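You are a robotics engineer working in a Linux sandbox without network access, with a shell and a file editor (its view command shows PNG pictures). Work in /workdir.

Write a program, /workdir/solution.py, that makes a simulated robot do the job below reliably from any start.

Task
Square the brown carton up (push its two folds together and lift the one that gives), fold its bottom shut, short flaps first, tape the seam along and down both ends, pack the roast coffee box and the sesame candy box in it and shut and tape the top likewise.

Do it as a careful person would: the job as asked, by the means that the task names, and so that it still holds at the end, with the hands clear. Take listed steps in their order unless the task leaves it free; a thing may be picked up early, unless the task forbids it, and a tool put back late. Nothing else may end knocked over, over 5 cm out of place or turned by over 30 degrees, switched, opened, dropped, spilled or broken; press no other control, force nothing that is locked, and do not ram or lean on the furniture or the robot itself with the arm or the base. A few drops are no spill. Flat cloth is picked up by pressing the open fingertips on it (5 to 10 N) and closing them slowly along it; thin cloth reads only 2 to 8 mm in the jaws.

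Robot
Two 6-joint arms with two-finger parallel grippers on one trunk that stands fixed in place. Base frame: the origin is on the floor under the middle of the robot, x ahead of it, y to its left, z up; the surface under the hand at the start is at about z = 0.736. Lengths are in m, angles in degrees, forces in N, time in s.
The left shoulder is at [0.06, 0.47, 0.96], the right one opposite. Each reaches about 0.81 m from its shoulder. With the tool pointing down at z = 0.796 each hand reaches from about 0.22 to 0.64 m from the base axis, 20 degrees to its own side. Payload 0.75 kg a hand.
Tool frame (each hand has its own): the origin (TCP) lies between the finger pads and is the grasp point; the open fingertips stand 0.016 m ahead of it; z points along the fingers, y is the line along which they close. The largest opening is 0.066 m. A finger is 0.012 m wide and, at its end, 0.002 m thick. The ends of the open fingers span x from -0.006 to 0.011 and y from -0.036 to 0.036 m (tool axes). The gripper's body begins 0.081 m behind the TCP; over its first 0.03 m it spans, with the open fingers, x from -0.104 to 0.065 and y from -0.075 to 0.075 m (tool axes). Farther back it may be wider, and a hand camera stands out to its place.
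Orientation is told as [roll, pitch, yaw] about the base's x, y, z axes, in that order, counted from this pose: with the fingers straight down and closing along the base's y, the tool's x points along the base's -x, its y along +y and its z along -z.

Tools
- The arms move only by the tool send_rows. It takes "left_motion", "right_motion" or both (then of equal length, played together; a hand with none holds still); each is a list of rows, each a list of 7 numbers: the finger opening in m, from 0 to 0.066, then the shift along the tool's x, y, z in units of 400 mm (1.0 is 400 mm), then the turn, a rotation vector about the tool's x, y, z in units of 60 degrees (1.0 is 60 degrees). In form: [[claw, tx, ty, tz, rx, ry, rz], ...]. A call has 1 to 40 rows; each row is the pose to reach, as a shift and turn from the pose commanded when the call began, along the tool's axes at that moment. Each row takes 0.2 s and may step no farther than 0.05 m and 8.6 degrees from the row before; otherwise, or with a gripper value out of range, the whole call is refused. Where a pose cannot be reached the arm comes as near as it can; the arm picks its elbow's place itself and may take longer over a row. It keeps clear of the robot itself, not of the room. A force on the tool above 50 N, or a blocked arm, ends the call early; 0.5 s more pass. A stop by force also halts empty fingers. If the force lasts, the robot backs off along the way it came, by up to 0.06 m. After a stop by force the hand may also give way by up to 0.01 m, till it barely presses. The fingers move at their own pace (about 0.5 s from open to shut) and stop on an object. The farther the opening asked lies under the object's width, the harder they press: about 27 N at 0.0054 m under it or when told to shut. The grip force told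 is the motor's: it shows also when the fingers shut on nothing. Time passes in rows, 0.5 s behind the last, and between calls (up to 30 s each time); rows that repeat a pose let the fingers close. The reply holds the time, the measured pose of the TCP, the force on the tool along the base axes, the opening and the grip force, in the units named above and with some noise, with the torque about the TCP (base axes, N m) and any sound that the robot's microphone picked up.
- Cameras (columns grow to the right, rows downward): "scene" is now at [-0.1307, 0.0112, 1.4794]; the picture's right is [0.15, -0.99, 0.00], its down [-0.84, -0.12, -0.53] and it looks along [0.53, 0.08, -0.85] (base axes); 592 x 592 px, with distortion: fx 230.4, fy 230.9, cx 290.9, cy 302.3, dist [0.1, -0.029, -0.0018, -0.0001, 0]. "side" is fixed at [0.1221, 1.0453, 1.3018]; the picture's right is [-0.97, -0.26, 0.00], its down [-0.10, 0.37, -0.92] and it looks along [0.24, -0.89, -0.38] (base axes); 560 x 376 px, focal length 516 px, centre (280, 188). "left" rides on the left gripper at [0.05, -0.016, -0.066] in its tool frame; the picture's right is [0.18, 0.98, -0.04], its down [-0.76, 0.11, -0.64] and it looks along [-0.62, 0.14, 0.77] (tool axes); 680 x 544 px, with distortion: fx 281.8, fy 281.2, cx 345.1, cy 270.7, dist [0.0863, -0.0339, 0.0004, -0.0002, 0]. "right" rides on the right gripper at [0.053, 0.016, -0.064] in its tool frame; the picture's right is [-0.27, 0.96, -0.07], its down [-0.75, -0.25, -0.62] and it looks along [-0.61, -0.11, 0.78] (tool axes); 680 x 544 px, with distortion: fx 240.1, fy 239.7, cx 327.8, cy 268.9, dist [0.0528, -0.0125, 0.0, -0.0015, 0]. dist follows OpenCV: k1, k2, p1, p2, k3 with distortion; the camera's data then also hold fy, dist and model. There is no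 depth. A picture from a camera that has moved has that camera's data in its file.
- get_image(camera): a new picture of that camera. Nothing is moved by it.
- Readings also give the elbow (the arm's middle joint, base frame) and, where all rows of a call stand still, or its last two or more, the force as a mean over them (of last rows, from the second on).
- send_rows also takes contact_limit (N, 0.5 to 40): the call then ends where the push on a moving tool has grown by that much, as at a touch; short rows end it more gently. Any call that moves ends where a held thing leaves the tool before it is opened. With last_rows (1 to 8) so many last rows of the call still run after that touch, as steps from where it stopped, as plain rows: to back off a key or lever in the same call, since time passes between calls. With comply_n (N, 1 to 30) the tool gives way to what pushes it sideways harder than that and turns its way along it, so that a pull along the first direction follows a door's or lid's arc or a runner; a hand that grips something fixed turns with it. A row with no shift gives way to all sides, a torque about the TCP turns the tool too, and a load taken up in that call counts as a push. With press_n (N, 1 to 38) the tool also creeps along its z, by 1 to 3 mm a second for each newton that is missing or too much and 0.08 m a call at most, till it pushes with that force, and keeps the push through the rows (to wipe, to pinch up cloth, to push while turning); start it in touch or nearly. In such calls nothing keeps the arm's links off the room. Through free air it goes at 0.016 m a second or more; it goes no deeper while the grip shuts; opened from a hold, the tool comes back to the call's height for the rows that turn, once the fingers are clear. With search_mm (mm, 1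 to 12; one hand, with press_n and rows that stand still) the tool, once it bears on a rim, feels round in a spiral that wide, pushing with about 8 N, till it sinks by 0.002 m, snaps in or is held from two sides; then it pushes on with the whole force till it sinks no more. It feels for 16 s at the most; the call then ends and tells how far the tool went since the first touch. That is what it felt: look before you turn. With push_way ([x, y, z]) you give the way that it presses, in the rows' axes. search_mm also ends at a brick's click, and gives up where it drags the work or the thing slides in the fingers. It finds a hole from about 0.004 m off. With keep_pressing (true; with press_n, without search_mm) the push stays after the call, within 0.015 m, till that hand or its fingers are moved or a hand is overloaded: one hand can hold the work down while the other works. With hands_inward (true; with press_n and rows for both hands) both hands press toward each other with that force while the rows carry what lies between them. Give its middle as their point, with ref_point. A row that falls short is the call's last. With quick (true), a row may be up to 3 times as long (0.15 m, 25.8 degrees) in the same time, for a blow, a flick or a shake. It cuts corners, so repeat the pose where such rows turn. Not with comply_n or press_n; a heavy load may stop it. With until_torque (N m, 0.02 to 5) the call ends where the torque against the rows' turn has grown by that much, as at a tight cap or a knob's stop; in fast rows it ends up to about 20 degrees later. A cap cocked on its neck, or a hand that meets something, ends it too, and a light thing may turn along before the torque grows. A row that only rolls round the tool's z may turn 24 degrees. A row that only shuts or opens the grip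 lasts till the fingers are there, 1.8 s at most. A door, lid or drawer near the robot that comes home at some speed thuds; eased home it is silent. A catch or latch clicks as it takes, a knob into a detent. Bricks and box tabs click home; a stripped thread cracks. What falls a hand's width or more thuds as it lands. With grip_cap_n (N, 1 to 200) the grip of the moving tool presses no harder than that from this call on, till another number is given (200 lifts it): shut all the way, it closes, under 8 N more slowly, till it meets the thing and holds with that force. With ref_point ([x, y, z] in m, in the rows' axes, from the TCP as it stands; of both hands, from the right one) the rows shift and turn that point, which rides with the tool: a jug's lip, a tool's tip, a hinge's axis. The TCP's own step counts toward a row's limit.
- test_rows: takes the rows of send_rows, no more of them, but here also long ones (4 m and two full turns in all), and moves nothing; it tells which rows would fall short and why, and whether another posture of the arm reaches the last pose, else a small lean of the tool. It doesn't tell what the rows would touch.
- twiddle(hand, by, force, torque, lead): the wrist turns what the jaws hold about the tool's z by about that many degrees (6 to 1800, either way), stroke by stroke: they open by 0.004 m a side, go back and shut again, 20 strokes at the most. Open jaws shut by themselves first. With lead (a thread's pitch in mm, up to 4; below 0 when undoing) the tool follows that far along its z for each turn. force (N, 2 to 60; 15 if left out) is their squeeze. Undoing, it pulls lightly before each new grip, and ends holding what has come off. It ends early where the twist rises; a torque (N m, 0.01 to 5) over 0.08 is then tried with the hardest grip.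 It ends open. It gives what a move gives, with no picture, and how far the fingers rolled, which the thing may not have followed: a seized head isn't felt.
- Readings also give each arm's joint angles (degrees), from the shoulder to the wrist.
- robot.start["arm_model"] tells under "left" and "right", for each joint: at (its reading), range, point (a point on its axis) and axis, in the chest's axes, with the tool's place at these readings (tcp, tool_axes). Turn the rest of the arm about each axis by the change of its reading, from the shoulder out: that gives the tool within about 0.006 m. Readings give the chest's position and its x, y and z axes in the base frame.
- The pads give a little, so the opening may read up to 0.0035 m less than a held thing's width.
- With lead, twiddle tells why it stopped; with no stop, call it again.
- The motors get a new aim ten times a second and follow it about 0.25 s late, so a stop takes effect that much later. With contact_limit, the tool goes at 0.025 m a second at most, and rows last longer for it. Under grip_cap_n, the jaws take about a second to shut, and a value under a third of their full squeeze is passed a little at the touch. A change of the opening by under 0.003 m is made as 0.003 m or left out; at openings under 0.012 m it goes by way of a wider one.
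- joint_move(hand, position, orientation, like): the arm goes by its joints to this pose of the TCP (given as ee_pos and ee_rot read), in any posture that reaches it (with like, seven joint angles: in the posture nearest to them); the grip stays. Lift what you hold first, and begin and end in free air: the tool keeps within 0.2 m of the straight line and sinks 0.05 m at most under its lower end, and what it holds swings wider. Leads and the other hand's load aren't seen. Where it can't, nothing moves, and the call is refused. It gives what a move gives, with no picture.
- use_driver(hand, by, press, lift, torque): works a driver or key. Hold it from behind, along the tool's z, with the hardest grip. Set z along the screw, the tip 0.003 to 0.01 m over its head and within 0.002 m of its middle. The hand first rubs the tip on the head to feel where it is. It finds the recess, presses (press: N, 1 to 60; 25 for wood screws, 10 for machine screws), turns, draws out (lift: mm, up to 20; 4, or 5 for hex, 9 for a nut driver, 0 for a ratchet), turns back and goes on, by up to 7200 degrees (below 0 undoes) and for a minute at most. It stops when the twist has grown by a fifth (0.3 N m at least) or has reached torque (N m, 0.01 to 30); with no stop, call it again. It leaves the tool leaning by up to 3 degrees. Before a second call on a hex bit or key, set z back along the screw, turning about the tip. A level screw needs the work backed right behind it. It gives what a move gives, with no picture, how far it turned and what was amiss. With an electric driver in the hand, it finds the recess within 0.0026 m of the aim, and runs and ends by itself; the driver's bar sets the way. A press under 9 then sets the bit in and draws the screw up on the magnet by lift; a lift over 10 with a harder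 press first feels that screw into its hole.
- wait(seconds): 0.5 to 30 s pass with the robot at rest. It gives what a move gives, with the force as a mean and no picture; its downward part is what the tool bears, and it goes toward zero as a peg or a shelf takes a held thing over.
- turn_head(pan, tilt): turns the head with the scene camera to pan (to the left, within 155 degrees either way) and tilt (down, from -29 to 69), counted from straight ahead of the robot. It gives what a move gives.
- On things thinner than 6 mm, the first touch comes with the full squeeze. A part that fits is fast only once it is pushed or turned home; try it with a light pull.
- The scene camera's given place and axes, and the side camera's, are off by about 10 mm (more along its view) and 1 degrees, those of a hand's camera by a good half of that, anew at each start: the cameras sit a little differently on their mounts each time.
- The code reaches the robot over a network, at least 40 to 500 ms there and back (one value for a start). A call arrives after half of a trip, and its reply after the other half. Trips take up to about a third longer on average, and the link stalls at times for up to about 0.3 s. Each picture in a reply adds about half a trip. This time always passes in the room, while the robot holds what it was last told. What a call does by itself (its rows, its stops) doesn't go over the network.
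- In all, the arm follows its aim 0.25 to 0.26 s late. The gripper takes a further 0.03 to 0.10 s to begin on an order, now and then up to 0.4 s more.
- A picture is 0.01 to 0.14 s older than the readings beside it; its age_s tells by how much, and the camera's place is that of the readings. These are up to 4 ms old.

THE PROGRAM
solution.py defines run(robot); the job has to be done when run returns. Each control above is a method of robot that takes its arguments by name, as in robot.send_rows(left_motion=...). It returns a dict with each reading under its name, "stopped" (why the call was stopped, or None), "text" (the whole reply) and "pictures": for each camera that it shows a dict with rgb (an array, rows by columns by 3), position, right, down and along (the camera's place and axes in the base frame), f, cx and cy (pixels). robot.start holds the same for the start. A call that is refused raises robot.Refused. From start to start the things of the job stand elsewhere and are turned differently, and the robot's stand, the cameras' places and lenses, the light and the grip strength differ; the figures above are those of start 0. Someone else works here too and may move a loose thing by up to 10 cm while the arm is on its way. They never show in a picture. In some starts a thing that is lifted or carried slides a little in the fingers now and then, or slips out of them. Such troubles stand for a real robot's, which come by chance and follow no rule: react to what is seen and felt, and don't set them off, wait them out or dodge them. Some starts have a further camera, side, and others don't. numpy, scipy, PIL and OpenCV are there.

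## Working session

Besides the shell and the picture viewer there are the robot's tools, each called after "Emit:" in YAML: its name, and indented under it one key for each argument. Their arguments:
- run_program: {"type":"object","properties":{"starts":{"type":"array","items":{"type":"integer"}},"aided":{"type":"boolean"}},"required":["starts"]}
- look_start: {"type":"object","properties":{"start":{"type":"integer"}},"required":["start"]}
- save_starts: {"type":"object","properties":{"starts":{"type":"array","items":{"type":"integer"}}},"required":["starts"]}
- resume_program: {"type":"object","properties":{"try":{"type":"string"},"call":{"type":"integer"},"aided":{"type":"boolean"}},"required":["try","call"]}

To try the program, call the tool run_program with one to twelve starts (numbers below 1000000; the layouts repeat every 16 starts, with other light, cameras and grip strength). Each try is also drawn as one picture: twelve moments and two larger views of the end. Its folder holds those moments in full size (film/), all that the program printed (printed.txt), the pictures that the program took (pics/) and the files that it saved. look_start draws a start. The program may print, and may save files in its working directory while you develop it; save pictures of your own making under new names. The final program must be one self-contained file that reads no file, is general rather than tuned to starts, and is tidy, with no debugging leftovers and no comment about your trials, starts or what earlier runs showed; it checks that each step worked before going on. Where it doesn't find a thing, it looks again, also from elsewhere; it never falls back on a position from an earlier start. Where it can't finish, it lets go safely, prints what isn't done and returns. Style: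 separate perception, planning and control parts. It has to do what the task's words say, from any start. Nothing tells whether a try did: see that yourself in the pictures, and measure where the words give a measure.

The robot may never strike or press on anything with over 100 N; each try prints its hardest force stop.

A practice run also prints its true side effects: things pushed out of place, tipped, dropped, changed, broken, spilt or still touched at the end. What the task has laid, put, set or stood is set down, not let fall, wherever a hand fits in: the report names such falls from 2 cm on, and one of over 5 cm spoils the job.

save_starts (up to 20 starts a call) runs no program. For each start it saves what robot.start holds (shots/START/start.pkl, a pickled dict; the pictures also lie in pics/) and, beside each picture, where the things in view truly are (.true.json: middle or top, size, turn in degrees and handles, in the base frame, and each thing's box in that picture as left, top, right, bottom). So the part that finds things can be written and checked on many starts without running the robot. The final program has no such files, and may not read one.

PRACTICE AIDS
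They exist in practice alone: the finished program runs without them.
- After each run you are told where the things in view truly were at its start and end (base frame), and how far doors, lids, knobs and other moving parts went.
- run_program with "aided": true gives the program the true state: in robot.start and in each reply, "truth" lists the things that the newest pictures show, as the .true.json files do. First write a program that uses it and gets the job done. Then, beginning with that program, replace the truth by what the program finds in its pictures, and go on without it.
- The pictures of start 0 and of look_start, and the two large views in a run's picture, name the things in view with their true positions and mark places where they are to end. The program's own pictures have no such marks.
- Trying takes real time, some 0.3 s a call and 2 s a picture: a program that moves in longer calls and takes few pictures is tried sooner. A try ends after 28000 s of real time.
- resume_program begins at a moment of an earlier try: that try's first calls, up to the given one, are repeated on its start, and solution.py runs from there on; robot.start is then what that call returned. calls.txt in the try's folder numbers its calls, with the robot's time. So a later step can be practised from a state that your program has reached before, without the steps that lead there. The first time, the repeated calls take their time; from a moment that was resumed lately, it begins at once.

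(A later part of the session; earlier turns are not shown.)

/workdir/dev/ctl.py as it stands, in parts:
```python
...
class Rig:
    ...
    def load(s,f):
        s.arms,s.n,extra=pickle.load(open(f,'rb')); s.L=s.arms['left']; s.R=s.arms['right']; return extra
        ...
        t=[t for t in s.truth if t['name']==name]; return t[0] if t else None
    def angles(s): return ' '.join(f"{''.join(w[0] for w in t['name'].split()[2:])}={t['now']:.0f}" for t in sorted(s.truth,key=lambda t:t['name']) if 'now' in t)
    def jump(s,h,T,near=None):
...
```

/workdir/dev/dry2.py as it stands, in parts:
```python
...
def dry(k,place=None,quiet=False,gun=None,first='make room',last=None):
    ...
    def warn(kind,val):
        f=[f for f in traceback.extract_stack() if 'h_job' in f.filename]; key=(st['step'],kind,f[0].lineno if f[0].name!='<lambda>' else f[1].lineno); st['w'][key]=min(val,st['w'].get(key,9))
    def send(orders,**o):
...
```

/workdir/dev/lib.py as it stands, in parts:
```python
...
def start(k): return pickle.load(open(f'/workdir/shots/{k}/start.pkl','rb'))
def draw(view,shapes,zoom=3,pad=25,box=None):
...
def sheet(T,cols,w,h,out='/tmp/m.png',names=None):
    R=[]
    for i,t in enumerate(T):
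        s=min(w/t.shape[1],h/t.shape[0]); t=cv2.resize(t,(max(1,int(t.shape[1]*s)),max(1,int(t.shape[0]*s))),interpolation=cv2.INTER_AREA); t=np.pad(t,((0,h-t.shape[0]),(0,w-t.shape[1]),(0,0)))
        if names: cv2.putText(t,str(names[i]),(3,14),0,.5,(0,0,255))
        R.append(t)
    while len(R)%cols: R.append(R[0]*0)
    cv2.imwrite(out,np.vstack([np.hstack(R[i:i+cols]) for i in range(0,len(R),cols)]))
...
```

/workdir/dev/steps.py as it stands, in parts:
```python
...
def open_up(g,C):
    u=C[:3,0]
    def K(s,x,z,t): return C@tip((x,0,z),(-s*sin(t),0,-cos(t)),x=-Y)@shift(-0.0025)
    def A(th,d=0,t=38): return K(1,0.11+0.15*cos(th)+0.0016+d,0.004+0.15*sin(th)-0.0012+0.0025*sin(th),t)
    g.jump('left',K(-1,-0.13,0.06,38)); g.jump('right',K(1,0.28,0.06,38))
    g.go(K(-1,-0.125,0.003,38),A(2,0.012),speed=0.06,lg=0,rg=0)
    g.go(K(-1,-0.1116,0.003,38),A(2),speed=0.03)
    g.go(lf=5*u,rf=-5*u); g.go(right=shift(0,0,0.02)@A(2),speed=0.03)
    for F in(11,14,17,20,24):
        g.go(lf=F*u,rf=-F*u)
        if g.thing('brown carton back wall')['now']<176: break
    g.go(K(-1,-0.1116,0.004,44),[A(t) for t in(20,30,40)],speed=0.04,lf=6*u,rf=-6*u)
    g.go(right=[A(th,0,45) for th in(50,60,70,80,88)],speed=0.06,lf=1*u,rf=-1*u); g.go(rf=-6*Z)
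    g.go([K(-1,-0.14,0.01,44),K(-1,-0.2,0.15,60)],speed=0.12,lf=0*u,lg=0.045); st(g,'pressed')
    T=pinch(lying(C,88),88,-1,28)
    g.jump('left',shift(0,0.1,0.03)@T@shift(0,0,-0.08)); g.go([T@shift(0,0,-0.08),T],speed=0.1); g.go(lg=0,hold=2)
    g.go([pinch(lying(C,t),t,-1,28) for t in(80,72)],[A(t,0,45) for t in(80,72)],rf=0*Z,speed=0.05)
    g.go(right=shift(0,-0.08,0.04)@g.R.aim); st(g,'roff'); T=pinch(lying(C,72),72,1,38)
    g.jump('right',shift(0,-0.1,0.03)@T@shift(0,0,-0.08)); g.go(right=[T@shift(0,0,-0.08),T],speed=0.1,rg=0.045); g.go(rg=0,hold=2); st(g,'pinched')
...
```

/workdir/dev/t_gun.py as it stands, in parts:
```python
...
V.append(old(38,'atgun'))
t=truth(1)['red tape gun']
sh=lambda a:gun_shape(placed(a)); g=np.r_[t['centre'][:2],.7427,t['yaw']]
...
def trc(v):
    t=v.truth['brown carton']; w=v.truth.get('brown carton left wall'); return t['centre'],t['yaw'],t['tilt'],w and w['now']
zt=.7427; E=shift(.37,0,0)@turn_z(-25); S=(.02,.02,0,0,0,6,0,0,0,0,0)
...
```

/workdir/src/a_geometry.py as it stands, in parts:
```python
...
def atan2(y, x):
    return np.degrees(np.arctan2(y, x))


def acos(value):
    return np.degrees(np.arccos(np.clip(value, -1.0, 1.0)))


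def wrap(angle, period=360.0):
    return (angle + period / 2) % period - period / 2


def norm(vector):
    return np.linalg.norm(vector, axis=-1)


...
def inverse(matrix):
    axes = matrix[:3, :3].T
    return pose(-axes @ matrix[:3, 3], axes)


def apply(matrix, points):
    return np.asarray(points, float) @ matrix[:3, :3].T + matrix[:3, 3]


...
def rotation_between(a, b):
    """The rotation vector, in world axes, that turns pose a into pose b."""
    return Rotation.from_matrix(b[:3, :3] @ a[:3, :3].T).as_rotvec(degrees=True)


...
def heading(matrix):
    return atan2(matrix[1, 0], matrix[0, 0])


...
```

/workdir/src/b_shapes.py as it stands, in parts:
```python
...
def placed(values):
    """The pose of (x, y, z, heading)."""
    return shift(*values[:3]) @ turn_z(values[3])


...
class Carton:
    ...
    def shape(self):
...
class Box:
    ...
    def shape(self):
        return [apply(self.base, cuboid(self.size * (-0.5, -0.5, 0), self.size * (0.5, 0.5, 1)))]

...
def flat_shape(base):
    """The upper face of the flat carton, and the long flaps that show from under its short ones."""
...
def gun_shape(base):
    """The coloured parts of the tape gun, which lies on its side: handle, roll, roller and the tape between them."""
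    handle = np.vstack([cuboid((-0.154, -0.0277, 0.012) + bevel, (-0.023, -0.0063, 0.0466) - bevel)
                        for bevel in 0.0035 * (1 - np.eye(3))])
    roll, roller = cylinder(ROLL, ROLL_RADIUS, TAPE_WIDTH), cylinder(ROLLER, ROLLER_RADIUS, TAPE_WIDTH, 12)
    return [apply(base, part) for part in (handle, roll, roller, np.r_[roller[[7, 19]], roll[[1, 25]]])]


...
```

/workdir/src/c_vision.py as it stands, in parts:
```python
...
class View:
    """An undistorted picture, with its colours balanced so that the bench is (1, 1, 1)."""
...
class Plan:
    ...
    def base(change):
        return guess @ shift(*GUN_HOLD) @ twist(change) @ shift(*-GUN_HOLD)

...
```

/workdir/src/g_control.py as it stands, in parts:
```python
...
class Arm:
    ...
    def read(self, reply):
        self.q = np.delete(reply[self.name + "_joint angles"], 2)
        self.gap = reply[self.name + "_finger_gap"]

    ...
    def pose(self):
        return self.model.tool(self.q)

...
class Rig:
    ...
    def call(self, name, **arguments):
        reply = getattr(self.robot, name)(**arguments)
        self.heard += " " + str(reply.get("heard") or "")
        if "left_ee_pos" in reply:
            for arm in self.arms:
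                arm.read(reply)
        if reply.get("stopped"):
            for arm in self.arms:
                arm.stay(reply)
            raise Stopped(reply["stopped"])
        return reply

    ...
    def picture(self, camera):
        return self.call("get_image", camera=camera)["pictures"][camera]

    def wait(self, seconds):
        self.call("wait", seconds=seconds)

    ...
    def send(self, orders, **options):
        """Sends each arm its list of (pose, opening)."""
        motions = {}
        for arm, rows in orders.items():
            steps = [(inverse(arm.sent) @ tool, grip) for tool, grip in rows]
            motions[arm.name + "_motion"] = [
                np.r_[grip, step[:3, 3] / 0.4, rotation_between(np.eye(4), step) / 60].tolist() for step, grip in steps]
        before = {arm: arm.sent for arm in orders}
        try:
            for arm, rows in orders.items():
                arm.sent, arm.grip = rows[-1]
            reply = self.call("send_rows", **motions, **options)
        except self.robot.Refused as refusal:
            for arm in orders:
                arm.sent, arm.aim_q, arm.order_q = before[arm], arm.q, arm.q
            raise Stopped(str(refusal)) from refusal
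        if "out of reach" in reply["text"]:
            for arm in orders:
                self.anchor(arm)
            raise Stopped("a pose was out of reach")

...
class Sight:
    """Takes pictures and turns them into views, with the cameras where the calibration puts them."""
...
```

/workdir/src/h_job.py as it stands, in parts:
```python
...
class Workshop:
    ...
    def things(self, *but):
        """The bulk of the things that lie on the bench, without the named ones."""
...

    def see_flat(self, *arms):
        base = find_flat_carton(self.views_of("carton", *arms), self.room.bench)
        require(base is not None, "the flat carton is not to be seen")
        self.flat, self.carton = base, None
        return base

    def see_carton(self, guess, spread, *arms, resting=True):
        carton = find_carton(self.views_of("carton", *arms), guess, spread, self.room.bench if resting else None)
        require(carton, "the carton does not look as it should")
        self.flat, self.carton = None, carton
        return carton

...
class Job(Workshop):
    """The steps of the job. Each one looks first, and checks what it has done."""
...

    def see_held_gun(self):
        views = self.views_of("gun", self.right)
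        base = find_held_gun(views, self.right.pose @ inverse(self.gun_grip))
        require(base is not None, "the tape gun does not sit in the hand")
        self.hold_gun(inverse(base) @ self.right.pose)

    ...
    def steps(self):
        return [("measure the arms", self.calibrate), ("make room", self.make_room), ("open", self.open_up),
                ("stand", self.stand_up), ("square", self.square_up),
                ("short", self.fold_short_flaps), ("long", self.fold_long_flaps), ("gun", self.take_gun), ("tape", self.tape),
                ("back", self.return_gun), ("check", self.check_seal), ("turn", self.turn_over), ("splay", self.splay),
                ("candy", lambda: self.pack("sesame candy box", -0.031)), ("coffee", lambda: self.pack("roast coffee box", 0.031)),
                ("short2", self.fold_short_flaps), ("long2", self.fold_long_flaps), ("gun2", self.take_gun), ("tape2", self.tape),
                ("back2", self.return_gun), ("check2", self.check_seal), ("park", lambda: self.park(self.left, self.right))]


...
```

```bash
cd /workdir; cat > dev/harness.py <<'EOF'
"""dev harness: runs Job steps with logging, pickles state at step boundaries"""
from lib import *
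import lib,os,re,traceback
K=int(re.search(r'start(\d+)',os.getcwd()).group(1)) if 'start' in os.getcwd() else 0
G=dict(n=0,A=None,truth={},t=0,seen=0,reply=None); LOG=None
def log(*a,show=False):
    s=' '.join(str(x) for x in a); LOG.write(s+'\n'); LOG.flush()
    if show: print(s)
def where():
    return '<'.join(f'{f.name}:{f.lineno}' for f in [f for f in traceback.extract_stack() if '_job' in f.filename and f.name not in('<lambda>','attempt')][::-1][:3])
class Proxy:
    def __init__(s,robot): s.r=robot; s.start=robot.start; s.Refused=robot.Refused
    def __getattr__(s,name):
        def f(**k):
            try: r=getattr(s.r,name)(**k)
            except s.r.Refused as e: G['n']+=REFUSED_COUNTS; log('REFUSED',name,where(),e,show=True); raise
            G['n']+=1; G['t']=r.get('time_s',G['t'])
            if name=='get_image':
                if k['camera']=='scene': G['truth']={}
                G['truth'].update({t['name']:t for t in r.get('truth') or []})
            else: G['reply']=r
            if r.get('stopped') or 'out of reach' in r['text']: log('STOP',G['n'],where(),r['text'][:260].replace('\n',' '),show=True)
            if r.get('heard'): log('  heard',G['n'],r['heard'])
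            return r
        return f
REFUSED_COUNTS=0
def mine(p): return apply(G['A'],p) if G['A'] is not None else np.array(p)
def align(base):
    T=G['truth']; t=T.get('brown carton')
    if not t: return
    c=np.array(t['centre'])-0.002*Z; yaw=t['yaw']; w=T.get('brown carton back wall')
    if w: d=np.array(w['pivot'])-c; yaw=atan2(d[1],d[0])
    G['A']=base@inverse(placed((*c,yaw))); log('align',(base[:3,3]-c)*1e3,round(heading(G['A']),2))
def mm(v): return np.round(np.asarray(v)*1e3).astype(int)
def angles(): return ' '.join(''.join(w[0] for w in n.split()[2:])+f"={t['now']:.0f}" for n,t in sorted(G['truth'].items()) if 'now' in t)
def compare(J,kind,r,a):
    T=G['truth']; dy=heading(G['A']) if G['A'] is not None else 0
    if kind=='see_flat':
        t=T.get('brown carton'); return [flat_shape(r)],f'{r[:3,3]} {heading(r):.1f}'+(f" err {mm(r[:3,3]+.002*Z-mine(t['centre']))} {wrap(heading(r)-t['yaw']-dy):.1f}" if t else '')
    if kind=='see_box':
        t=T.get(r.name); return [r.shape()],f'{r.name[:6]} {r.base[:3,3]} {heading(r.base):.0f}'+(f" err {mm(r.base[:3,3]+r.size[2]/2*Z-mine(t['centre']))} {wrap(heading(r.base)-t['yaw']-dy,180):.1f} size {mm(r.size-t['size'])}" if t else '')
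    if kind in('see_gun','see_held_gun'):
        if kind=='see_held_gun': r=J.right.pose@inverse(J.gun_grip)
        t=T.get('red tape gun'); s=f'{r[:3,3]} {heading(r):.0f}' if kind=='see_gun' else f'in hand {mm((J.gun_grip-GUN_GRIP)[:3,3])} {rotation_between(GUN_GRIP,J.gun_grip).round(1)}'
        return [gun_shape(r)],s+(f" err {mm(apply(r,(0,0,.029))-mine(t['centre']))} handle {mm(apply(r,(-.094,-.017,.029))-mine(t['handles'][0]))}" if t else '')
    S=r.shape(); C=np.array([s.mean(0) for s in S]); E=[]
    for n,t in T.items():
        if n.startswith('brown') and 'centre' in t and (n.endswith('wall') or n=='brown carton'): d=C[::3]-mine(t['centre']); E.append(str(mm(d[norm(d).argmin()])))
    return [S],f'{r.middle[:3,3]} h{heading(r.middle):.1f} tilt{acos(abs(r.middle[2,2])):.0f} c{r.corner:.0f} {np.round(r.upper).astype(int)} err {"".join(E)} | {angles()}'
def hook():
    look=Sight.look
    def look2(s,*a): G['views']=v=look(s,*a); return v
    Sight.look=look2
    def wrap_see(cls,kind):
        f=getattr(cls,kind)
        def g(J,*a,**k):
            LAST.clear(); t0=time.process_time(); r=None
            try: r=f(J,*a,**k); shapes,s=compare(J,kind,r,a); return r
            except Failure as e:
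                shapes,s=compare(J,kind,a[0],a) if kind=='see_carton' else ([],''); s=f'FAILED ({e}) guess '+s; raise
            finally:
                if 's' in locals():
                    log(f"{G['n']} {kind} [{where()}] {s} sup {[round(x.support,2) for x in LAST]} {time.process_time()-t0:.1f}s",show=SHOW)
                    sheet([draw(v,shapes,3 if i==0 else 1,60) for i,v in enumerate(G['views'])],len(G['views']),520,460,f"v{G['n']:03d}_{kind[4:]}.png")
                    pickle.dump(dict(views=[slim(v) for v in G['views']],things=J.things(dict(see_box=a and a[0],see_gun='gun',see_held_gun='gun').get(kind,'carton')),args=[x for x in a if not isinstance(x,Arm)],k=k,bench=J.room.bench,truth=G['truth'],A=G['A'],result=r,tools=[x.pose for x in J.rig.arms]),open(f"v{G['n']:03d}_{kind[4:]}.pkl",'wb'))
        setattr(cls,kind,g)
    for kind in('see_flat','see_carton','see_box','see_gun','see_held_gun'): wrap_see(Job if kind in Job.__dict__ else Workshop,kind)
    play=Rig.play
    def play2(R,tracks,**o):
        try: play(R,tracks,**o)
        finally:
            r=G['reply']; log(f"  {G['n']} {G['t']:.0f}s [{where()}]",' | '.join(f"{a.name[0]} {mm(a.pose[:3,3])} lag{mm(a.lag)} F{np.round(r[a.name+'_ft_force']).astype(int)} g{a.gap*1e3:.1f}" for a in tracks))
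        if any(w in where() for w in WATCH): R.picture('scene'); t=G['truth'].get('brown carton'); log('     ',t and (mm(mine(t['centre'])),t['yaw'],t['tilt']),angles())
    Rig.play=play2
    init=View.__init__
    def init2(v,p,c,w=None): v.src=(p,w); init(v,p,c,w)
    View.__init__=init2
def slim(v): return (v.src,v.camera,np.packbits(v.hidden))
def fat(s):
    v=View(s[0][0],s[1],s[0][1]); v.hidden=np.unpackbits(s[2])[:v.hidden.size].reshape(v.hidden.shape); return v
SHOW=False; WATCH=[]
def go(robot,resume=None,last=None,watch=(),show=False,extra=None):
    global LOG,SHOW
    LOG=open('log.txt','w'); SHOW=show; WATCH[:]=watch; hook(); P=Proxy(robot); done=None
    if resume:
        J,g,done=pickle.load(open(f'/workdir/runs/{resume}.pkl','rb')); G.update(g); J.rig.robot=P
        log('resumed dq',[np.abs(np.delete(robot.start[a.name+'_joint angles'],2)-a.q).max() for a in J.rig.arms] if 'left_ee_pos' in robot.start else '',show=True)
    else:
        J=Job(P); G['truth']={t['name']:t for t in robot.start.get('truth') or []}
    steps=J.steps(); names=[n for n,_ in steps]
    for n,f in steps[names.index(done)+1 if done else 0:] if last!=done or not done else []:
        log('==',n)
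        try: f()
        except Exception as e:
            log('FAIL',n,repr(e),G['n'],traceback.format_exc() if not isinstance(e,Failure) else [f.lineno for f in traceback.extract_tb(e.__traceback__) if '_job' in f.filename],show=True); return
        if G['A'] is None: align(J.flat)
        J.rig.wait(0.5); J.rig.robot=None; pickle.dump((J,{k:G[k] for k in('n','A','t')},n),open(f'{n}.pkl','wb')); J.rig.robot=P
        log(f"done {n}: call {G['n']} t={G['t']:.0f}",show=True)
        if n==last: break
    if extra: extra(J)
EOF
sed -i 's/("measure the arms", self.calibrate), ("make room", self.make_room)/("cal", self.calibrate), ("room", self.make_room)/' src/h_job.py
cat > dev/mk.sh <<'EOF'
#!/bin/bash
# usage: mk.sh "resume='056_start1/cal',last='room'"
cat > /workdir/solution.py <<EOT
import sys; sys.path.insert(0,'/workdir/dev')
from harness import *
def run(robot): go(robot,$1)
EOT
EOF
chmod +x dev/mk.sh; dev/mk.sh "last='square'"
```

```text
(no output)
```

Emit:
run_program:
  starts: [1]
  aided: true

```text
start 1: the program ran to its end; ended at 199 s after 132 calls; force stops 0; side effects: gift carton is still touched; gift carton back is still touched; gift carton left is still touched; picture: runs/057_start1/film.png
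truly, at the start (base frame, m): brown carton middle [0.355, -0.009, 0.745], turned -109.0 degrees; roast coffee box middle [0.574, 0.076, 0.774], turned 138.0 degrees; brown carton inside top [0.313, 0.005, 0.821], turned -109.0 degrees; sesame candy box middle [0.395, 0.201, 0.764], turned 95.0 degrees; brown carton back wall middle [0.307, -0.152, 0.754], turned to 178.0 degrees (shut 90.0, open 0.0); brown carton back top flap middle [0.392, -0.18, 0.754], turned to 0.0 degrees (shut 90.0, open 0.0); brown carton back bottom flap middle [0.223, -0.123, 0.754], turned to 0.0 degrees (shut 90.0, open 0.0); brown carton front top flap middle [0.439, -0.038, 0.745], turned to 0.0 degrees (shut 90.0, open 0.0); brown carton left wall middle [0.366, 0.024, 0.751], turned to 2.0 degrees (shut 90.0, open 0.0); brown carton front bottom flap middle [0.271, 0.019, 0.745], turned to 0.0 degrees (shut 90.0, open 0.0); brown carton left top flap middle [0.447, -0.003, 0.751], turned to 0.0 degrees (shut 90.0, open 0.0); brown carton left bottom flap middle [0.286, 0.051, 0.751], turned to 0.0 degrees (shut 90.0, open 0.0); red tape gun middle [0.488, -0.407, 0.772], turned 14.0 degrees
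truly, at the end (base frame, m): brown carton middle [0.416, 0.116, 0.811], turned -102.0 degrees; roast coffee box middle [0.35, 0.374, 0.774], turned 162.0 degrees; brown carton inside top [0.37, 0.105, 0.886], turned -102.0 degrees; sesame candy box middle [0.529, 0.463, 0.764], turned 180.0 degrees; brown carton left wall middle [0.429, 0.172, 0.899], turned to 63.9 degrees (shut 90.0, open 0.0); brown carton right wall middle [0.386, -0.039, 0.84], turned to 63.9 degrees (shut 90.0, open 0.0); brown carton left top flap middle [0.512, 0.156, 0.897], turned to 0.0 degrees (shut 90.0, open 0.0); brown carton left bottom flap middle [0.346, 0.189, 0.901], turned to 0.0 degrees (shut 90.0, open 0.0); brown carton back wall middle [0.399, 0.018, 0.928], turned to 116.1 degrees (shut 90.0, open 0.0); brown carton right bottom flap middle [0.303, -0.022, 0.842], turned to -0.0 degrees (shut 90.0, open 0.0); brown carton back top flap middle [0.486, 0.0, 0.925], turned to 0.0 degrees (shut 90.0, open 0.0); brown carton back bottom flap middle [0.312, 0.035, 0.93], turned to 0.0 degrees (shut 90.0, open 0.0); brown carton front top flap middle [0.503, 0.099, 0.809], turned to 0.0 degrees (shut 90.0, open 0.0); brown carton front bottom flap middle [0.328, 0.133, 0.813], turned to 0.0 degrees (shut 90.0, open 0.0); red tape gun middle [0.488, -0.407, 0.772], turned 14.0 degrees; carton leaflet middle [0.757, -0.111, 0.876], turned -88.0 degrees
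truly, parts that move: brown carton back wall turns from 90 (shut) to 0 (open) degrees: 178 at the start, 94.8 to 178 on the way, 116.1 at the end; brown carton back top flap turns from 90 (shut) to 0 (open) degrees: 0 at the start, 0 to 0 on the way, 0 at the end; brown carton back bottom flap turns from 90 (shut) to 0 (open) degrees: 0 at the start, 0 to 0 on the way, 0 at the end; brown carton front top flap turns from 90 (shut) to 0 (open) degrees: 0 at the start, 0 to 0 on the way, 0 at the end; brown carton left wall turns from 90 (shut) to 0 (open) degrees: 2 at the start, 2 to 85.2 on the way, 63.9 at the end; brown carton front bottom flap turns from 90 (shut) to 0 (open) degrees: 0 at the start, 0 to 0 on the way, 0 at the end; brown carton left top flap turns from 90 (shut) to 0 (open) degrees: 0 at the start, 0 to 0 on the way, 0 at the end; brown carton left bottom flap turns from 90 (shut) to 0 (open) degrees: 0 at the start, 0 to 0 on the way, 0 at the end
done cal: call 58 t=101
done room: call 95 t=151
done open: call 132 t=199
FAIL stand Failure('the left hand cannot reach [0.3  0.07 1.01]') 132 [289, 97, 19]
```

```bash
cd /workdir/runs/057_start1; grep -v "swing" log.txt | cut -c1-260
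```

```text
== cal
  4 6s [calibrate:118] l [ 360  551 1119] lag[-1 -1  1] F[3 2 3] g66.0 | r [ 360 -549 1122] lag[-1 -2 -2] F[ 4 -1  3] g66.0
57 see_flat [calibrate:133] [ 0.351 -0.006  0.747] -108.5 err [-4  3  4] 0.5 sup [0.99, 0.99] 0.2s
align [-1.333  1.219 -1.213] 0.58
done cal: call 58 t=101
== room
62 see_box [set_aside:194<make_room:147] roast  [0.572 0.078 0.742] 135 err [ 0 -1 -3] -3.5 size [-8 -5 -5] sup [1.0, 0.87] 0.2s
66 see_box [take_box:161<set_aside:200<make_room:147] roast  [0.574 0.079 0.742] 138 err [ 2 -1  0] -0.7 size [ 0 -2  0] sup [0.92, 0.79] 0.3s
  67 112s [take_box:169<set_aside:200<make_room:147] l [568  85 835] lag[-2  0 -1] F[-8  7  0] g66.0
  68 113s [take_box:169<set_aside:200<make_room:147] l [574  78 795] lag[0 0 0] F[-10   8   1] g66.0
  69 115s [take_box:170<set_aside:200<make_room:147] l [573  76 796] lag[1 2 0] F[-9  7  0] g52.8
  70 116s [take_box:174<set_aside:200<make_room:147] l [574  76 838] lag[ 0  2 -3] F[ 1  0 -6] g52.8
  72 121s [put_box:188<set_aside:201<make_room:147] l [350 376 807] lag[ 0 -1  0] F[ 1 -1  1] g52.8
  73 122s [put_box:188<set_aside:201<make_room:147] l [350 375 795] lag[ 0  0 -1] F[-2  0  8] g52.8
  74 123s [release_box:178<put_box:189<set_aside:201] l [350 375 795] lag[ 0  0 -1] F[ 0 -1  7] g52.8
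  75 125s [release_box:179<put_box:189<set_aside:201] l [351 374 795] lag[-1  1 -1] F[1 0 0] g65.7
  76 126s [release_box:180<put_box:189<set_aside:201] l [351 374 795] lag[-1  1 -1] F[ 0 -1  1] g65.7
  77 127s [put_box:191<set_aside:201<make_room:147] l [333 382 872] lag[-3 -1 -1] F[ 0  0 -4] g65.7
79 see_box [set_aside:194<make_room:147] sesame [0.396 0.203 0.742] 95 err [ 5  0 -1] -0.4 size [-2 -2 -1] sup [1.0, 1.0] 0.1s
83 see_box [take_box:161<set_aside:200<make_room:147] sesame [0.394 0.202 0.742] 95 err [2 0 0] -0.4 size [-1  0  0] sup [0.99, 0.72] 0.3s
  84 135s [take_box:169<set_aside:200<make_room:147] l [392 214 813] lag[ 0 -2  1] F[0 0 2] g65.7
  85 136s [take_box:169<set_aside:200<make_room:147] l [395 201 775] lag[-1  2  0] F[-4  2  2] g65.7
  86 138s [take_box:170<set_aside:200<make_room:147] l [396 199 776] lag[-2  3  0] F[0 0 3] g50.7
  87 139s [take_box:174<set_aside:200<make_room:147] l [394 201 816] lag[ 0  1 -1] F[-1  1 -4] g50.7
  89 144s [put_box:188<set_aside:201<make_room:147] l [529 465 787] lag[1 0 0] F[ 1 -1  2] g50.7
  90 145s [put_box:188<set_aside:201<make_room:147] l [530 465 775] lag[ 0  0 -1] F[-1  1  4] g50.7
  91 145s [release_box:178<put_box:189<set_aside:201] l [530 465 775] lag[ 0  0 -1] F[-1 -1  6] g50.7
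  92 148s [release_box:179<put_box:189<set_aside:201] l [530 465 775] lag[ 0  0 -1] F[3 0 0] g64.8
  93 148s [release_box:180<put_box:189<set_aside:201] l [530 465 775] lag[ 0  0 -1] F[ 1  0 -1] g64.8
  94 150s [put_box:191<set_aside:201<make_room:147] l [512 467 850] lag[-3 -1  1] F[6 0 0] g64.8
done room: call 95 t=151
== open
97 see_flat [lay_out:223<open_up:242] [ 0.354 -0.008  0.742] -108.4 err [0 0 0] 0.0 sup [1.0, 0.98] 0.2s
101 see_flat [drag:209<lay_out:231<open_up:242] [ 0.354 -0.008  0.742] -108.3 err [0 0 0] 0.1 sup [0.97, 0.94] 0.2s
  102 161s [drag:210<lay_out:231<open_up:242] r [325 -79 772] lag[ 3 -2  0] F[2 2 2] g66.0
  103 162s [drag:211<lay_out:231<open_up:242] r [325 -79 772] lag[ 3 -2  0] F[-1  0  5] g65.7
  104 163s [drag:213<lay_out:231<open_up:242] r [344 -68 773] lag[ 2  0 -1] F[-5 -4  6] g66.0
  105 164s [drag:213<lay_out:231<open_up:242] r [365 -51 773] lag[ 1  0 -1] F[-5 -4  5] g66.0
  106 165s [drag:213<lay_out:231<open_up:242] r [384 -36 772] lag[ 1  0 -1] F[-5 -5  4] g66.0
  107 166s [drag:217<lay_out:231<open_up:242] r [385 -35 835] lag[ 0 -1 -3] F[-1 -1 -3] g66.0
109 see_flat [lay_out:223<open_up:242] [0.396 0.03  0.742] -101.1 err [0 0 0] -0.7 sup [0.99, 0.99] 0.2s
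115 see_flat [open_up:247] [0.397 0.031 0.742] -101.3 err [1 0 0] -0.9 sup [0.88, 0.58] 0.4s
  116 178s [open_up:249] l [423 171 813] lag[ 3 -3  2] F[1 1 2] g0.0 | r [ 347 -256  819] lag[-4  0 -1] F[1 2 2] g0.0
  117 180s [open_up:250] l [427 167 760] lag[0 0 0] F[-4  2  3] g0.0 | r [ 343 -251  762] lag[1 1 0] F[-3 -2  3] g0.0
  118 180s [open_up:250] l [425 157 758] lag[0 1 0] F[-5  3  3] g0.0 | r [ 345 -241  762] lag[ 0 -1  0] F[-4 -2  3] g0.0
  119 182s [open_up:252] l [424 150 758] lag[-1  0  0] F[-5  2  2] g0.0 | r [ 347 -236  763] lag[0 0 0] F[-4 -2  2] g0.0
  120 182s [open_up:253] l [424 148 758] lag[-1  1  0] F[-4  8  3] g0.0 | r [ 346 -235  762] lag[0 0 0] F[-4 -6  2] g0.0
  121 184s [open_up:254] r [ 345 -236  782] lag[1 0 0] F[ 3 -3 -4] g0.0
  122 184s [open_up:261] l [422 145 758] lag[1 4 0] F[-1 12  4] g0.0 | r [ 344 -236  782] lag[2 0 0] F[ 2 -9  0] g0.0
  123 185s [open_up:261] l [423 144 757] lag[0 5 0] F[-4 16  3] g0.0 | r [ 343 -236  782] lag[4 0 0] F[  1 -12   1] g0.0
  124 186s [open_up:261] l [422 143 757] lag[1 6 1] F[ 1 18  2] g0.0 | r [ 342 -236  782] lag[4 1 1] F[ -1 -15  -1] g0.0
  125 188s [open_up:263] l [423 145 756] lag[0 4 1] F[ 1 14  6] g0.0 | r [ 355 -215  840] lag[-5 -1 -7] F[ -3 -13   2] g0.0
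  126 190s [open_up:267] l [421 148 756] lag[3 2 1] F[2 3 1] g0.0 | r [ 353 -198  859] lag[ 0 -3 -4] F[-1 -5 -3] g0.0
  127 193s [open_up:269] l [426 155 756] lag[-3 -5  1] F[2 1 1] g0.0 | r [376 -98 909] lag[-2  2 -1] F[-4 -6  2] g0.0
  128 194s [open_up:271] r [377 -97 909] lag[-2  1 -1] F[ 0 -1  1] g0.0
  129 196s [open_up:272] l [441 234 850] lag[-1 -3  1] F[ 5  0 -4] g0.0
131 see_carton [open_up:273] [0.435 0.052 0.814] h-105.1 tilt90 c115 [0 0 0 0] err [51 42  3][ 39 -14 -85][ 21 -18 -24][ 46  63 -43] | bbf=0 btf=0 bw=116 fbf=0 ftf=0 lbf=0 ltf=0 lw=64 rbf=-0 rtf=-0 rw=64 sup [0.49, 0.52] 0.4s
done open: call 132 t=199
== stand
FAIL stand Failure('the left hand cannot reach [0.3  0.07 1.01]') 132 [289, 97, 19]
```

View /workdir/runs/057_start1/film.png

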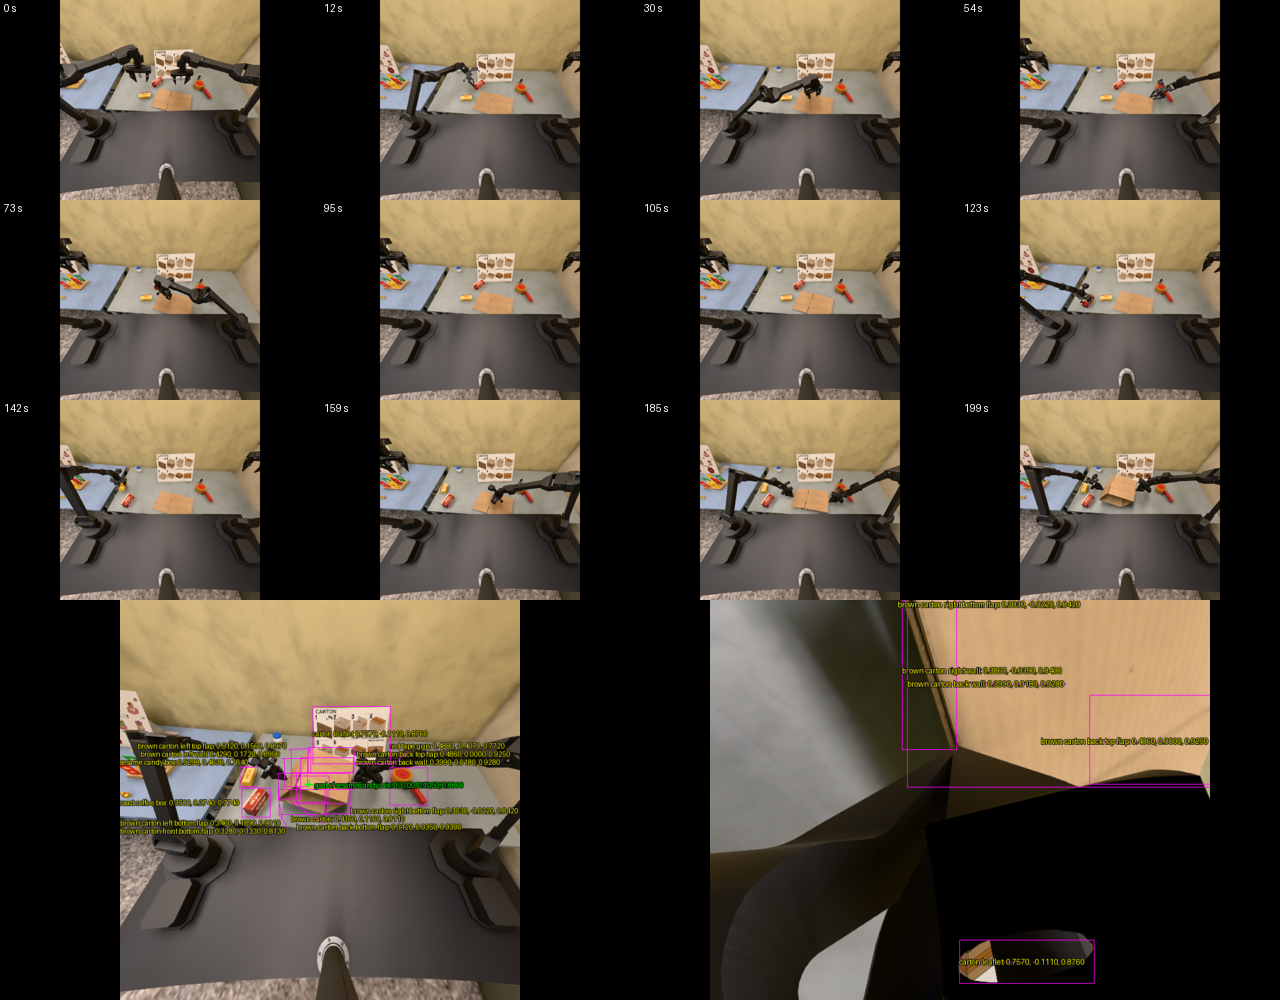

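```bash
cd /workdir; grep -n "def open2" -A45 dev/steps.py | cut -c1-240; sed -n 1,50p dev/ctl.py | cut -c1-220; cat runs/055_start1/printed.txt | cut -c1-200 | head -40
```

```text
163:def open2(g,C):
164-    u=C[:3,0]
165-    def K(s,x,z,t): return C@tip((x,0,z),(-s*sin(t),0,-cos(t)),x=-Y)@shift(-0.0025)
166-    def A(th,d=0,t=38): return K(1,0.11+0.15*cos(th)+0.0016+d,0.004+0.15*sin(th)-0.0012+0.0025*sin(th),t)
167-    g.jump('left',K(-1,-0.13,0.06,38)); g.jump('right',K(1,0.28,0.06,38))
168-    g.go(K(-1,-0.125,0.003,38),A(2,0.012),speed=0.06,lg=0,rg=0)
169-    g.go(K(-1,-0.1116,0.003,38),A(2),speed=0.03)
170-    g.go(lf=5*u,rf=-5*u); g.go(right=shift(0,0,0.02)@A(2),speed=0.03)
171-    for F in(11,14,17,20,24):
172-        g.go(lf=F*u,rf=-F*u); print(F,g.err(),g.angles())
173-        if g.thing('brown carton back wall')['now']<176: break
174-    g.go(K(-1,-0.1116,0.004,44),[A(t) for t in(20,30,40)],speed=0.04,lf=6*u,rf=-6*u); st(g,'th40')
175-    g.go(right=[A(th,0,45) for th in(50,60,70,80,88)],speed=0.06,lf=1*u,rf=-1*u); st(g,'th88'); g.go(rf=-6*Z)
176-    g.go([K(-1,-0.14,0.01,44),K(-1,-0.2,0.15,60)],speed=0.12,lf=0*u,lg=0.05); st(g,'pressed')
177-def stand2(g):
178-    t=g.thing('brown carton'); C=shift(*t['centre'][:2],zt)@turn_z(t['yaw']); th=g.thing('brown carton left wall')['now']
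179-    if th<10: C,th=shift(.4,.04,zt)@turn_z(-100),90
180-    H=lambda S,th:pinch2(S,th,-1,38,0.018); T=H(lying(C,th),th)
181-    g.jump('left',shift(0,0.08,0.03)@T@shift(0,0,-0.06)); g.go([T@shift(0,0,-0.06),T],speed=0.08); g.go(lg=0,hold=2); st(g,'lpinch')
182-    g.go(rf=0*Z); g.go(right=[shift(*C[:3,0]*0.04)@shift(0,0,0.01)@g.R.aim,shift(*C[:3,0]*0.13)@shift(0,0,0.1)@g.R.aim],speed=0.06); st(g,'roff')
183-    E=shift(0.37,0,zt+0.127); B=H(E@turn_z(-35),55)
184-    for f,z in((0.1,0.02),(0.3,0.04),(0.5,0.045),(0.7,0.04),(0.9,0.025),(1,0.012)): g.go(shift(0,0,z)@blend(T,B,f),speed=0.08); st(g,f'up{int(f*10)}')
185-    g.go(B,speed=0.04); st(g,'stood'); g.save('stood')
186-    S,th,P=standing(g); S=S@shift(0,0,0.127)
187-    if th<10: S,th=E@turn_z(-35),55
188-    G=lambda S,th:pinch2(S,th,1,-25,0.01,0.103); T=G(S,th)
189-    g.go(rg=0.05); g.jump('right',shift(0,-0.06,0)@T@shift(0,0,-0.06)); g.go(right=[T@shift(0,0,-0.06),T]); g.go(rg=0,hold=2); st(g,'pinched')
190-    def both(W,**k): g.go([H(*w) for w in W],[G(*w) for w in W],**k)
191-    U=shift(0,0,0.004)@E
192-    both([(U@turn_z(-60),100),(U@turn_z(-85),125),(U@turn_z(-95),148)],speed=0.08); st(g,'over'); g.wait(15)
193-    both([(U@turn_z(-85),125),(U@turn_z(-60),100),(U@turn_z(-25),90),(E@turn_z(-25),90)],speed=0.08); st(g,'yawed')
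194-    g.go(lg=0.02,hold=1); g.go(pinch(E@turn_z(-25),90,-1,12)); g.go(lg=0,rg=0.04,hold=2); g.go(right=shift(0,0,0.06)@g.R.aim); st(g,'square'); g.save('square')
"""experimental control layer"""
import sys; sys.path.insert(0,'/workdir/dev')
from a_geometry import *
import pickle
np.set_printoptions(precision=3,suppress=True,linewidth=200)
COMP=np.array([0.9,0.3,0.3,1.1,0.5,4])
SAG=np.array([.75,.165,.2,.8,.35,2.5]); F0=np.array([.25,.06,.28,.15,.1,.37]); F1=np.array([.1,.107,.11,.15,.05,0])
class Arm:
    def __init__(s,name,start,cal):
        s.name=name; s.kin=Kinematics(start['arm_model'][name],start['chest position'])
        s.trunk=cal['trunk']; s.off=cal[name]['off']; s.camfix=cal[name]['cam']
        s.sag=np.array([0,0.16,0.22,0.8,0.4,0]); s.fric=np.array([.2,.7,.5,.1,.1,.37]); s.way=np.zeros(6)
        s.read(start); s.cmd=s.kin.tool(s.q); s.qc=s.q.copy(); s.qa=s.q.copy(); s.grip=min(0.066,start[name+'_finger_gap']); s.bias=np.zeros(6); s.push=np.zeros(3)
    weight=0; com=np.zeros(3); point=np.zeros(3)
    def order(s,q,way,F):
        J=s.kin.jacobian(q); R=s.kin.tool(q)[:3,:3]; W=-s.weight*Z; own=s.kin.weight_torques(q); own[5]=0
        load=own+J.T@(np.r_[W,np.cross(R@s.com,W)]-np.r_[F,np.cross(R@s.point,F)])
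        return q-SAG*load+(F0+F1*abs(load))*way+s.bias
    def read(s,r):
        n=s.name; qr=np.delete(r[n+'_joint angles'],2); s.q=qr
        s.gap=r[n+'_finger_gap']; s.force=np.array(r[n+'_ft_force']); s.torque=np.array(r[n+'_ft_torque'])
    def true(s,q): return s.trunk@s.kin.tool(q+s.off)
    @property
    def pose(s): return s.true(s.q)
    @property
    def aim(s): return s.true(s.qa)
    def solve(s,T,near=None):
        q=s.kin.solve(inverse(s.trunk)@T,None if near is None else near+s.off)
        if q is None: raise Failure(f'{s.name} cannot reach {T[:3,3]} z={T[:3,2]}')
        return q-s.off
class Rig:
    def __init__(s,robot,cal,start=None):
        s.robot=robot; s.arms={h:Arm(h,start or robot.start,cal) for h in HANDS}; s.L=s.arms['left']; s.R=s.arms['right']; s.log=[]; s.n=0; s.truth=robot.start.get('truth')
    def save(s,name,**extra):
        pickle.dump((s.arms,s.n,extra),open(f'state_{name}.pkl','wb')); print('SAVED',name,'call',s.n)
    def load(s,f):
        s.arms,s.n,extra=pickle.load(open(f,'rb')); s.L=s.arms['left']; s.R=s.arms['right']; return extra
    def call(s,name,**kw):
        r=getattr(s.robot,name)(**kw); s.n+=1; s.truth=r.get('truth')
        if 'left_ee_pos' in r:
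            for a in s.arms.values(): a.read(r); s.log.append((s.n,a.name,a.qc.copy(),a.qa.copy(),a.q.copy(),a.way.copy(),a.force,a.torque))
            ex={k:v for k,v in r.items() if not k.startswith(('stopped in','left_','right_','chest','head','left joints','right joints')) and k not in('stops so far','text','time_s','truth','pictures') and v}
            if ex: print('  !',s.n,ex)
        return r
    def pic(s,*cams):
        return [s.call('get_image',camera=c)['pictures'][c] for c in cams]
    def wait(s,t=0.5): return s.call('wait',seconds=t)
    def thing(s,name):
        t=[t for t in s.truth if t['name']==name]; return t[0] if t else None
    def angles(s): return ' '.join(f"{''.join(w[0] for w in t['name'].split()[2:])}={t['now']:.0f}" for t in sorted(s.truth,key=lambda t:t['name']) if 'now' in t)
flat 16 bbf=0 btf=0 bw=178 fbf=0 ftf=0 lbf=0 ltf=0 lw=2 ([0.397, 0.034, 0.745], -101.0, 0) [ 0  0 -3] [-1 -1 -4] le[2 0 1] re[0 1 2]
11 le[-1 -4  0] re[-2 -1 -1] bbf=0 btf=0 bw=178 fbf=0 ftf=0 lbf=0 ltf=0 lw=2
14 le[-1 -5  0] re[-3 -1 -1] bbf=0 btf=0 bw=171 fbf=0 ftf=0 lbf=0 ltf=0 lw=9
th40 26 bbf=0 btf=0 bw=141 fbf=0 ftf=0 lbf=0 ltf=0 lw=39 rbf=-0 ([0.396, 0.037, 0.746], -101.0, 1) [2 4 2] [-2 -5 -4] le[ 2  3 -1] re[1 4 4]
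th88 28 bbf=0 btf=0 bw=93 fbf=0 ftf=0 lbf=0 ltf=0 lw=87 rbf=-0 rtf=-0 rw=87 ([0.397, 0.037, 0.746], -101.0, 0) [0 1 3] [-4 -6  1] le[ 2  4 -1] re[1 0 0]
pressed 31 bbf=0 btf=0 bw=86 fbf=0 ftf=0 lbf=0 ltf=0 lw=94 rbf=-0 rtf=-0 rw=94 ([0.392, 0.018, 0.745], -101.0, 0) [ 0  0 -3] [0 0 2] le[2 1 1] re[2 1 1]
SAVED pressed call 31
lpinch 35 bbf=0 btf=0 bw=86 fbf=0 ftf=0 lbf=1 ltf=0 lw=94 rbf=-0 rtf=-0 rw=94 ([0.392, 0.018, 0.745], -101.0, 0) [-2  5  3] [ 0 -1  4] le[-1 -1  1] re[2 1 1]
roff 38 bbf=0 btf=0 bw=90 fbf=0 ftf=0 lbf=1 ltf=0 lw=90 rbf=-0 rtf=-0 rw=90 ([0.393, 0.018, 0.753], -101.0, 4) [-1  3  3] [ 0  1 -3] le[-1 -1  0] re[-2 -2 -2]
up1 40 bbf=0 btf=0 bw=91 fbf=0 ftf=0 lbf=0 ltf=0 lw=89 rbf=-0 rtf=-0 rw=89 ([0.383, 0.013, 0.775], -98.0, 11) [-1  1 -6] [-1  1 -3] le[-1  0 -1] re[-3 -2 -2]
up3 42 bbf=0 btf=0 bw=95 fbf=0 ftf=3 lbf=-0 ltf=0 lw=85 rbf=-0 rw=85 ([0.368, 0.0, 0.817], -89.0, 28) [ 0 -1 -3] [ 0  1 -2] le[2 0 2] re[-3 -2 -2]
up5 44 bbf=0 btf=0 bw=99 fbf=0 ftf=3 lbf=-0 ltf=0 lw=81 rbf=-0 rtf=-0 rw=81 ([0.357, -0.011, 0.843], -79.0, 40) [-2  4 -1] [ 0  1 -2] le[2 0 1] re[-3 -2 -2]
up7 46 bbf=-0 btf=0 bw=105 fbf=0 ftf=5 lbf=-1 ltf=0 lw=75 rbf=-0 rtf=-0 rw=75 ([0.349, -0.019, 0.864], -66.0, 53) [-5  3 -1] [-1  1 -3] le[4 1 2] re[-3 -2 -2]
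up9 48 bbf=-1 btf=0 bw=109 fbf=0 ftf=7 lbf=-1 ltf=0 lw=71 rbf=-0 rtf=-0 rw=71 ([0.328, -0.029, 0.872], -54.0, 67) [-4  5  0] [-1  0 -4] le[3 0 3] re[-3 -2 -2]
up10 50 bbf=-1 btf=0 bw=112 fbf=0 ftf=7 lbf=-2 ltf=-0 lw=68 rbf=-0 rtf=-0 rw=68 ([0.317, -0.033, 0.87], -47.0, 74) [-4  5  1] [-1  0 -3] le[ 3 -1  2] re[-3 -2 -2]
stood 52 bbf=-2 btf=0 bw=112 fbf=0 ftf=12 lbf=-3 ltf=-2 lw=68 rbf=-0 rtf=-0 rw=68 ([0.314, -0.037, 0.868], -47.0, 75) [ 5 -4 16] [-1  0 -3] le[ 2 -2 11] re[-3 -2 -2]
SAVED stood call 52
pinched 58 bbf=-1 btf=0 bw=130 fbf=0 ftf=12 lbf=-9 ltf=-6 lw=50 rbf=1 rtf=2 rw=50 ([0.326, -0.003, 0.861], -28.0, 77) [ 2  0 11] [1 1 2] le[3 1 8] re[ 4 -3 -1]
over 60 bbf=-1 btf=0 bw=128 fbf=0 ftf=1 lbf=-2 ltf=-2 lw=52 rbf=1 rtf=1 rw=52 ([0.444, 0.056, 0.869], 1.0, 87) [ 6 -5  0] [3 6 1] le[-2  0  1] re[0 0 1]
yawed 63 bbf=-1 btf=0 bw=128 fbf=0 ftf=6 lbf=-1 ltf=-1 lw=52 rbf=1 rtf=1 rw=52 ([0.348, 0.003, 0.869], 13.0, 88) [ 3 -1  8] [-1 -2  1] le[ 1 -2  4] re[-2 -1 -6]
square 68 bbf=-1 btf=0 bw=128 fbf=0 ftf=1 lbf=-0 ltf=-1 lw=52 rbf=1 rtf=1 rw=52 ([0.349, 0.006, 0.869], 14.0, 90) [-2  5  0] [-9 -8 -3] le[ 1 -1  1] re[ 2 -1 -1]
SAVED square call 68
```

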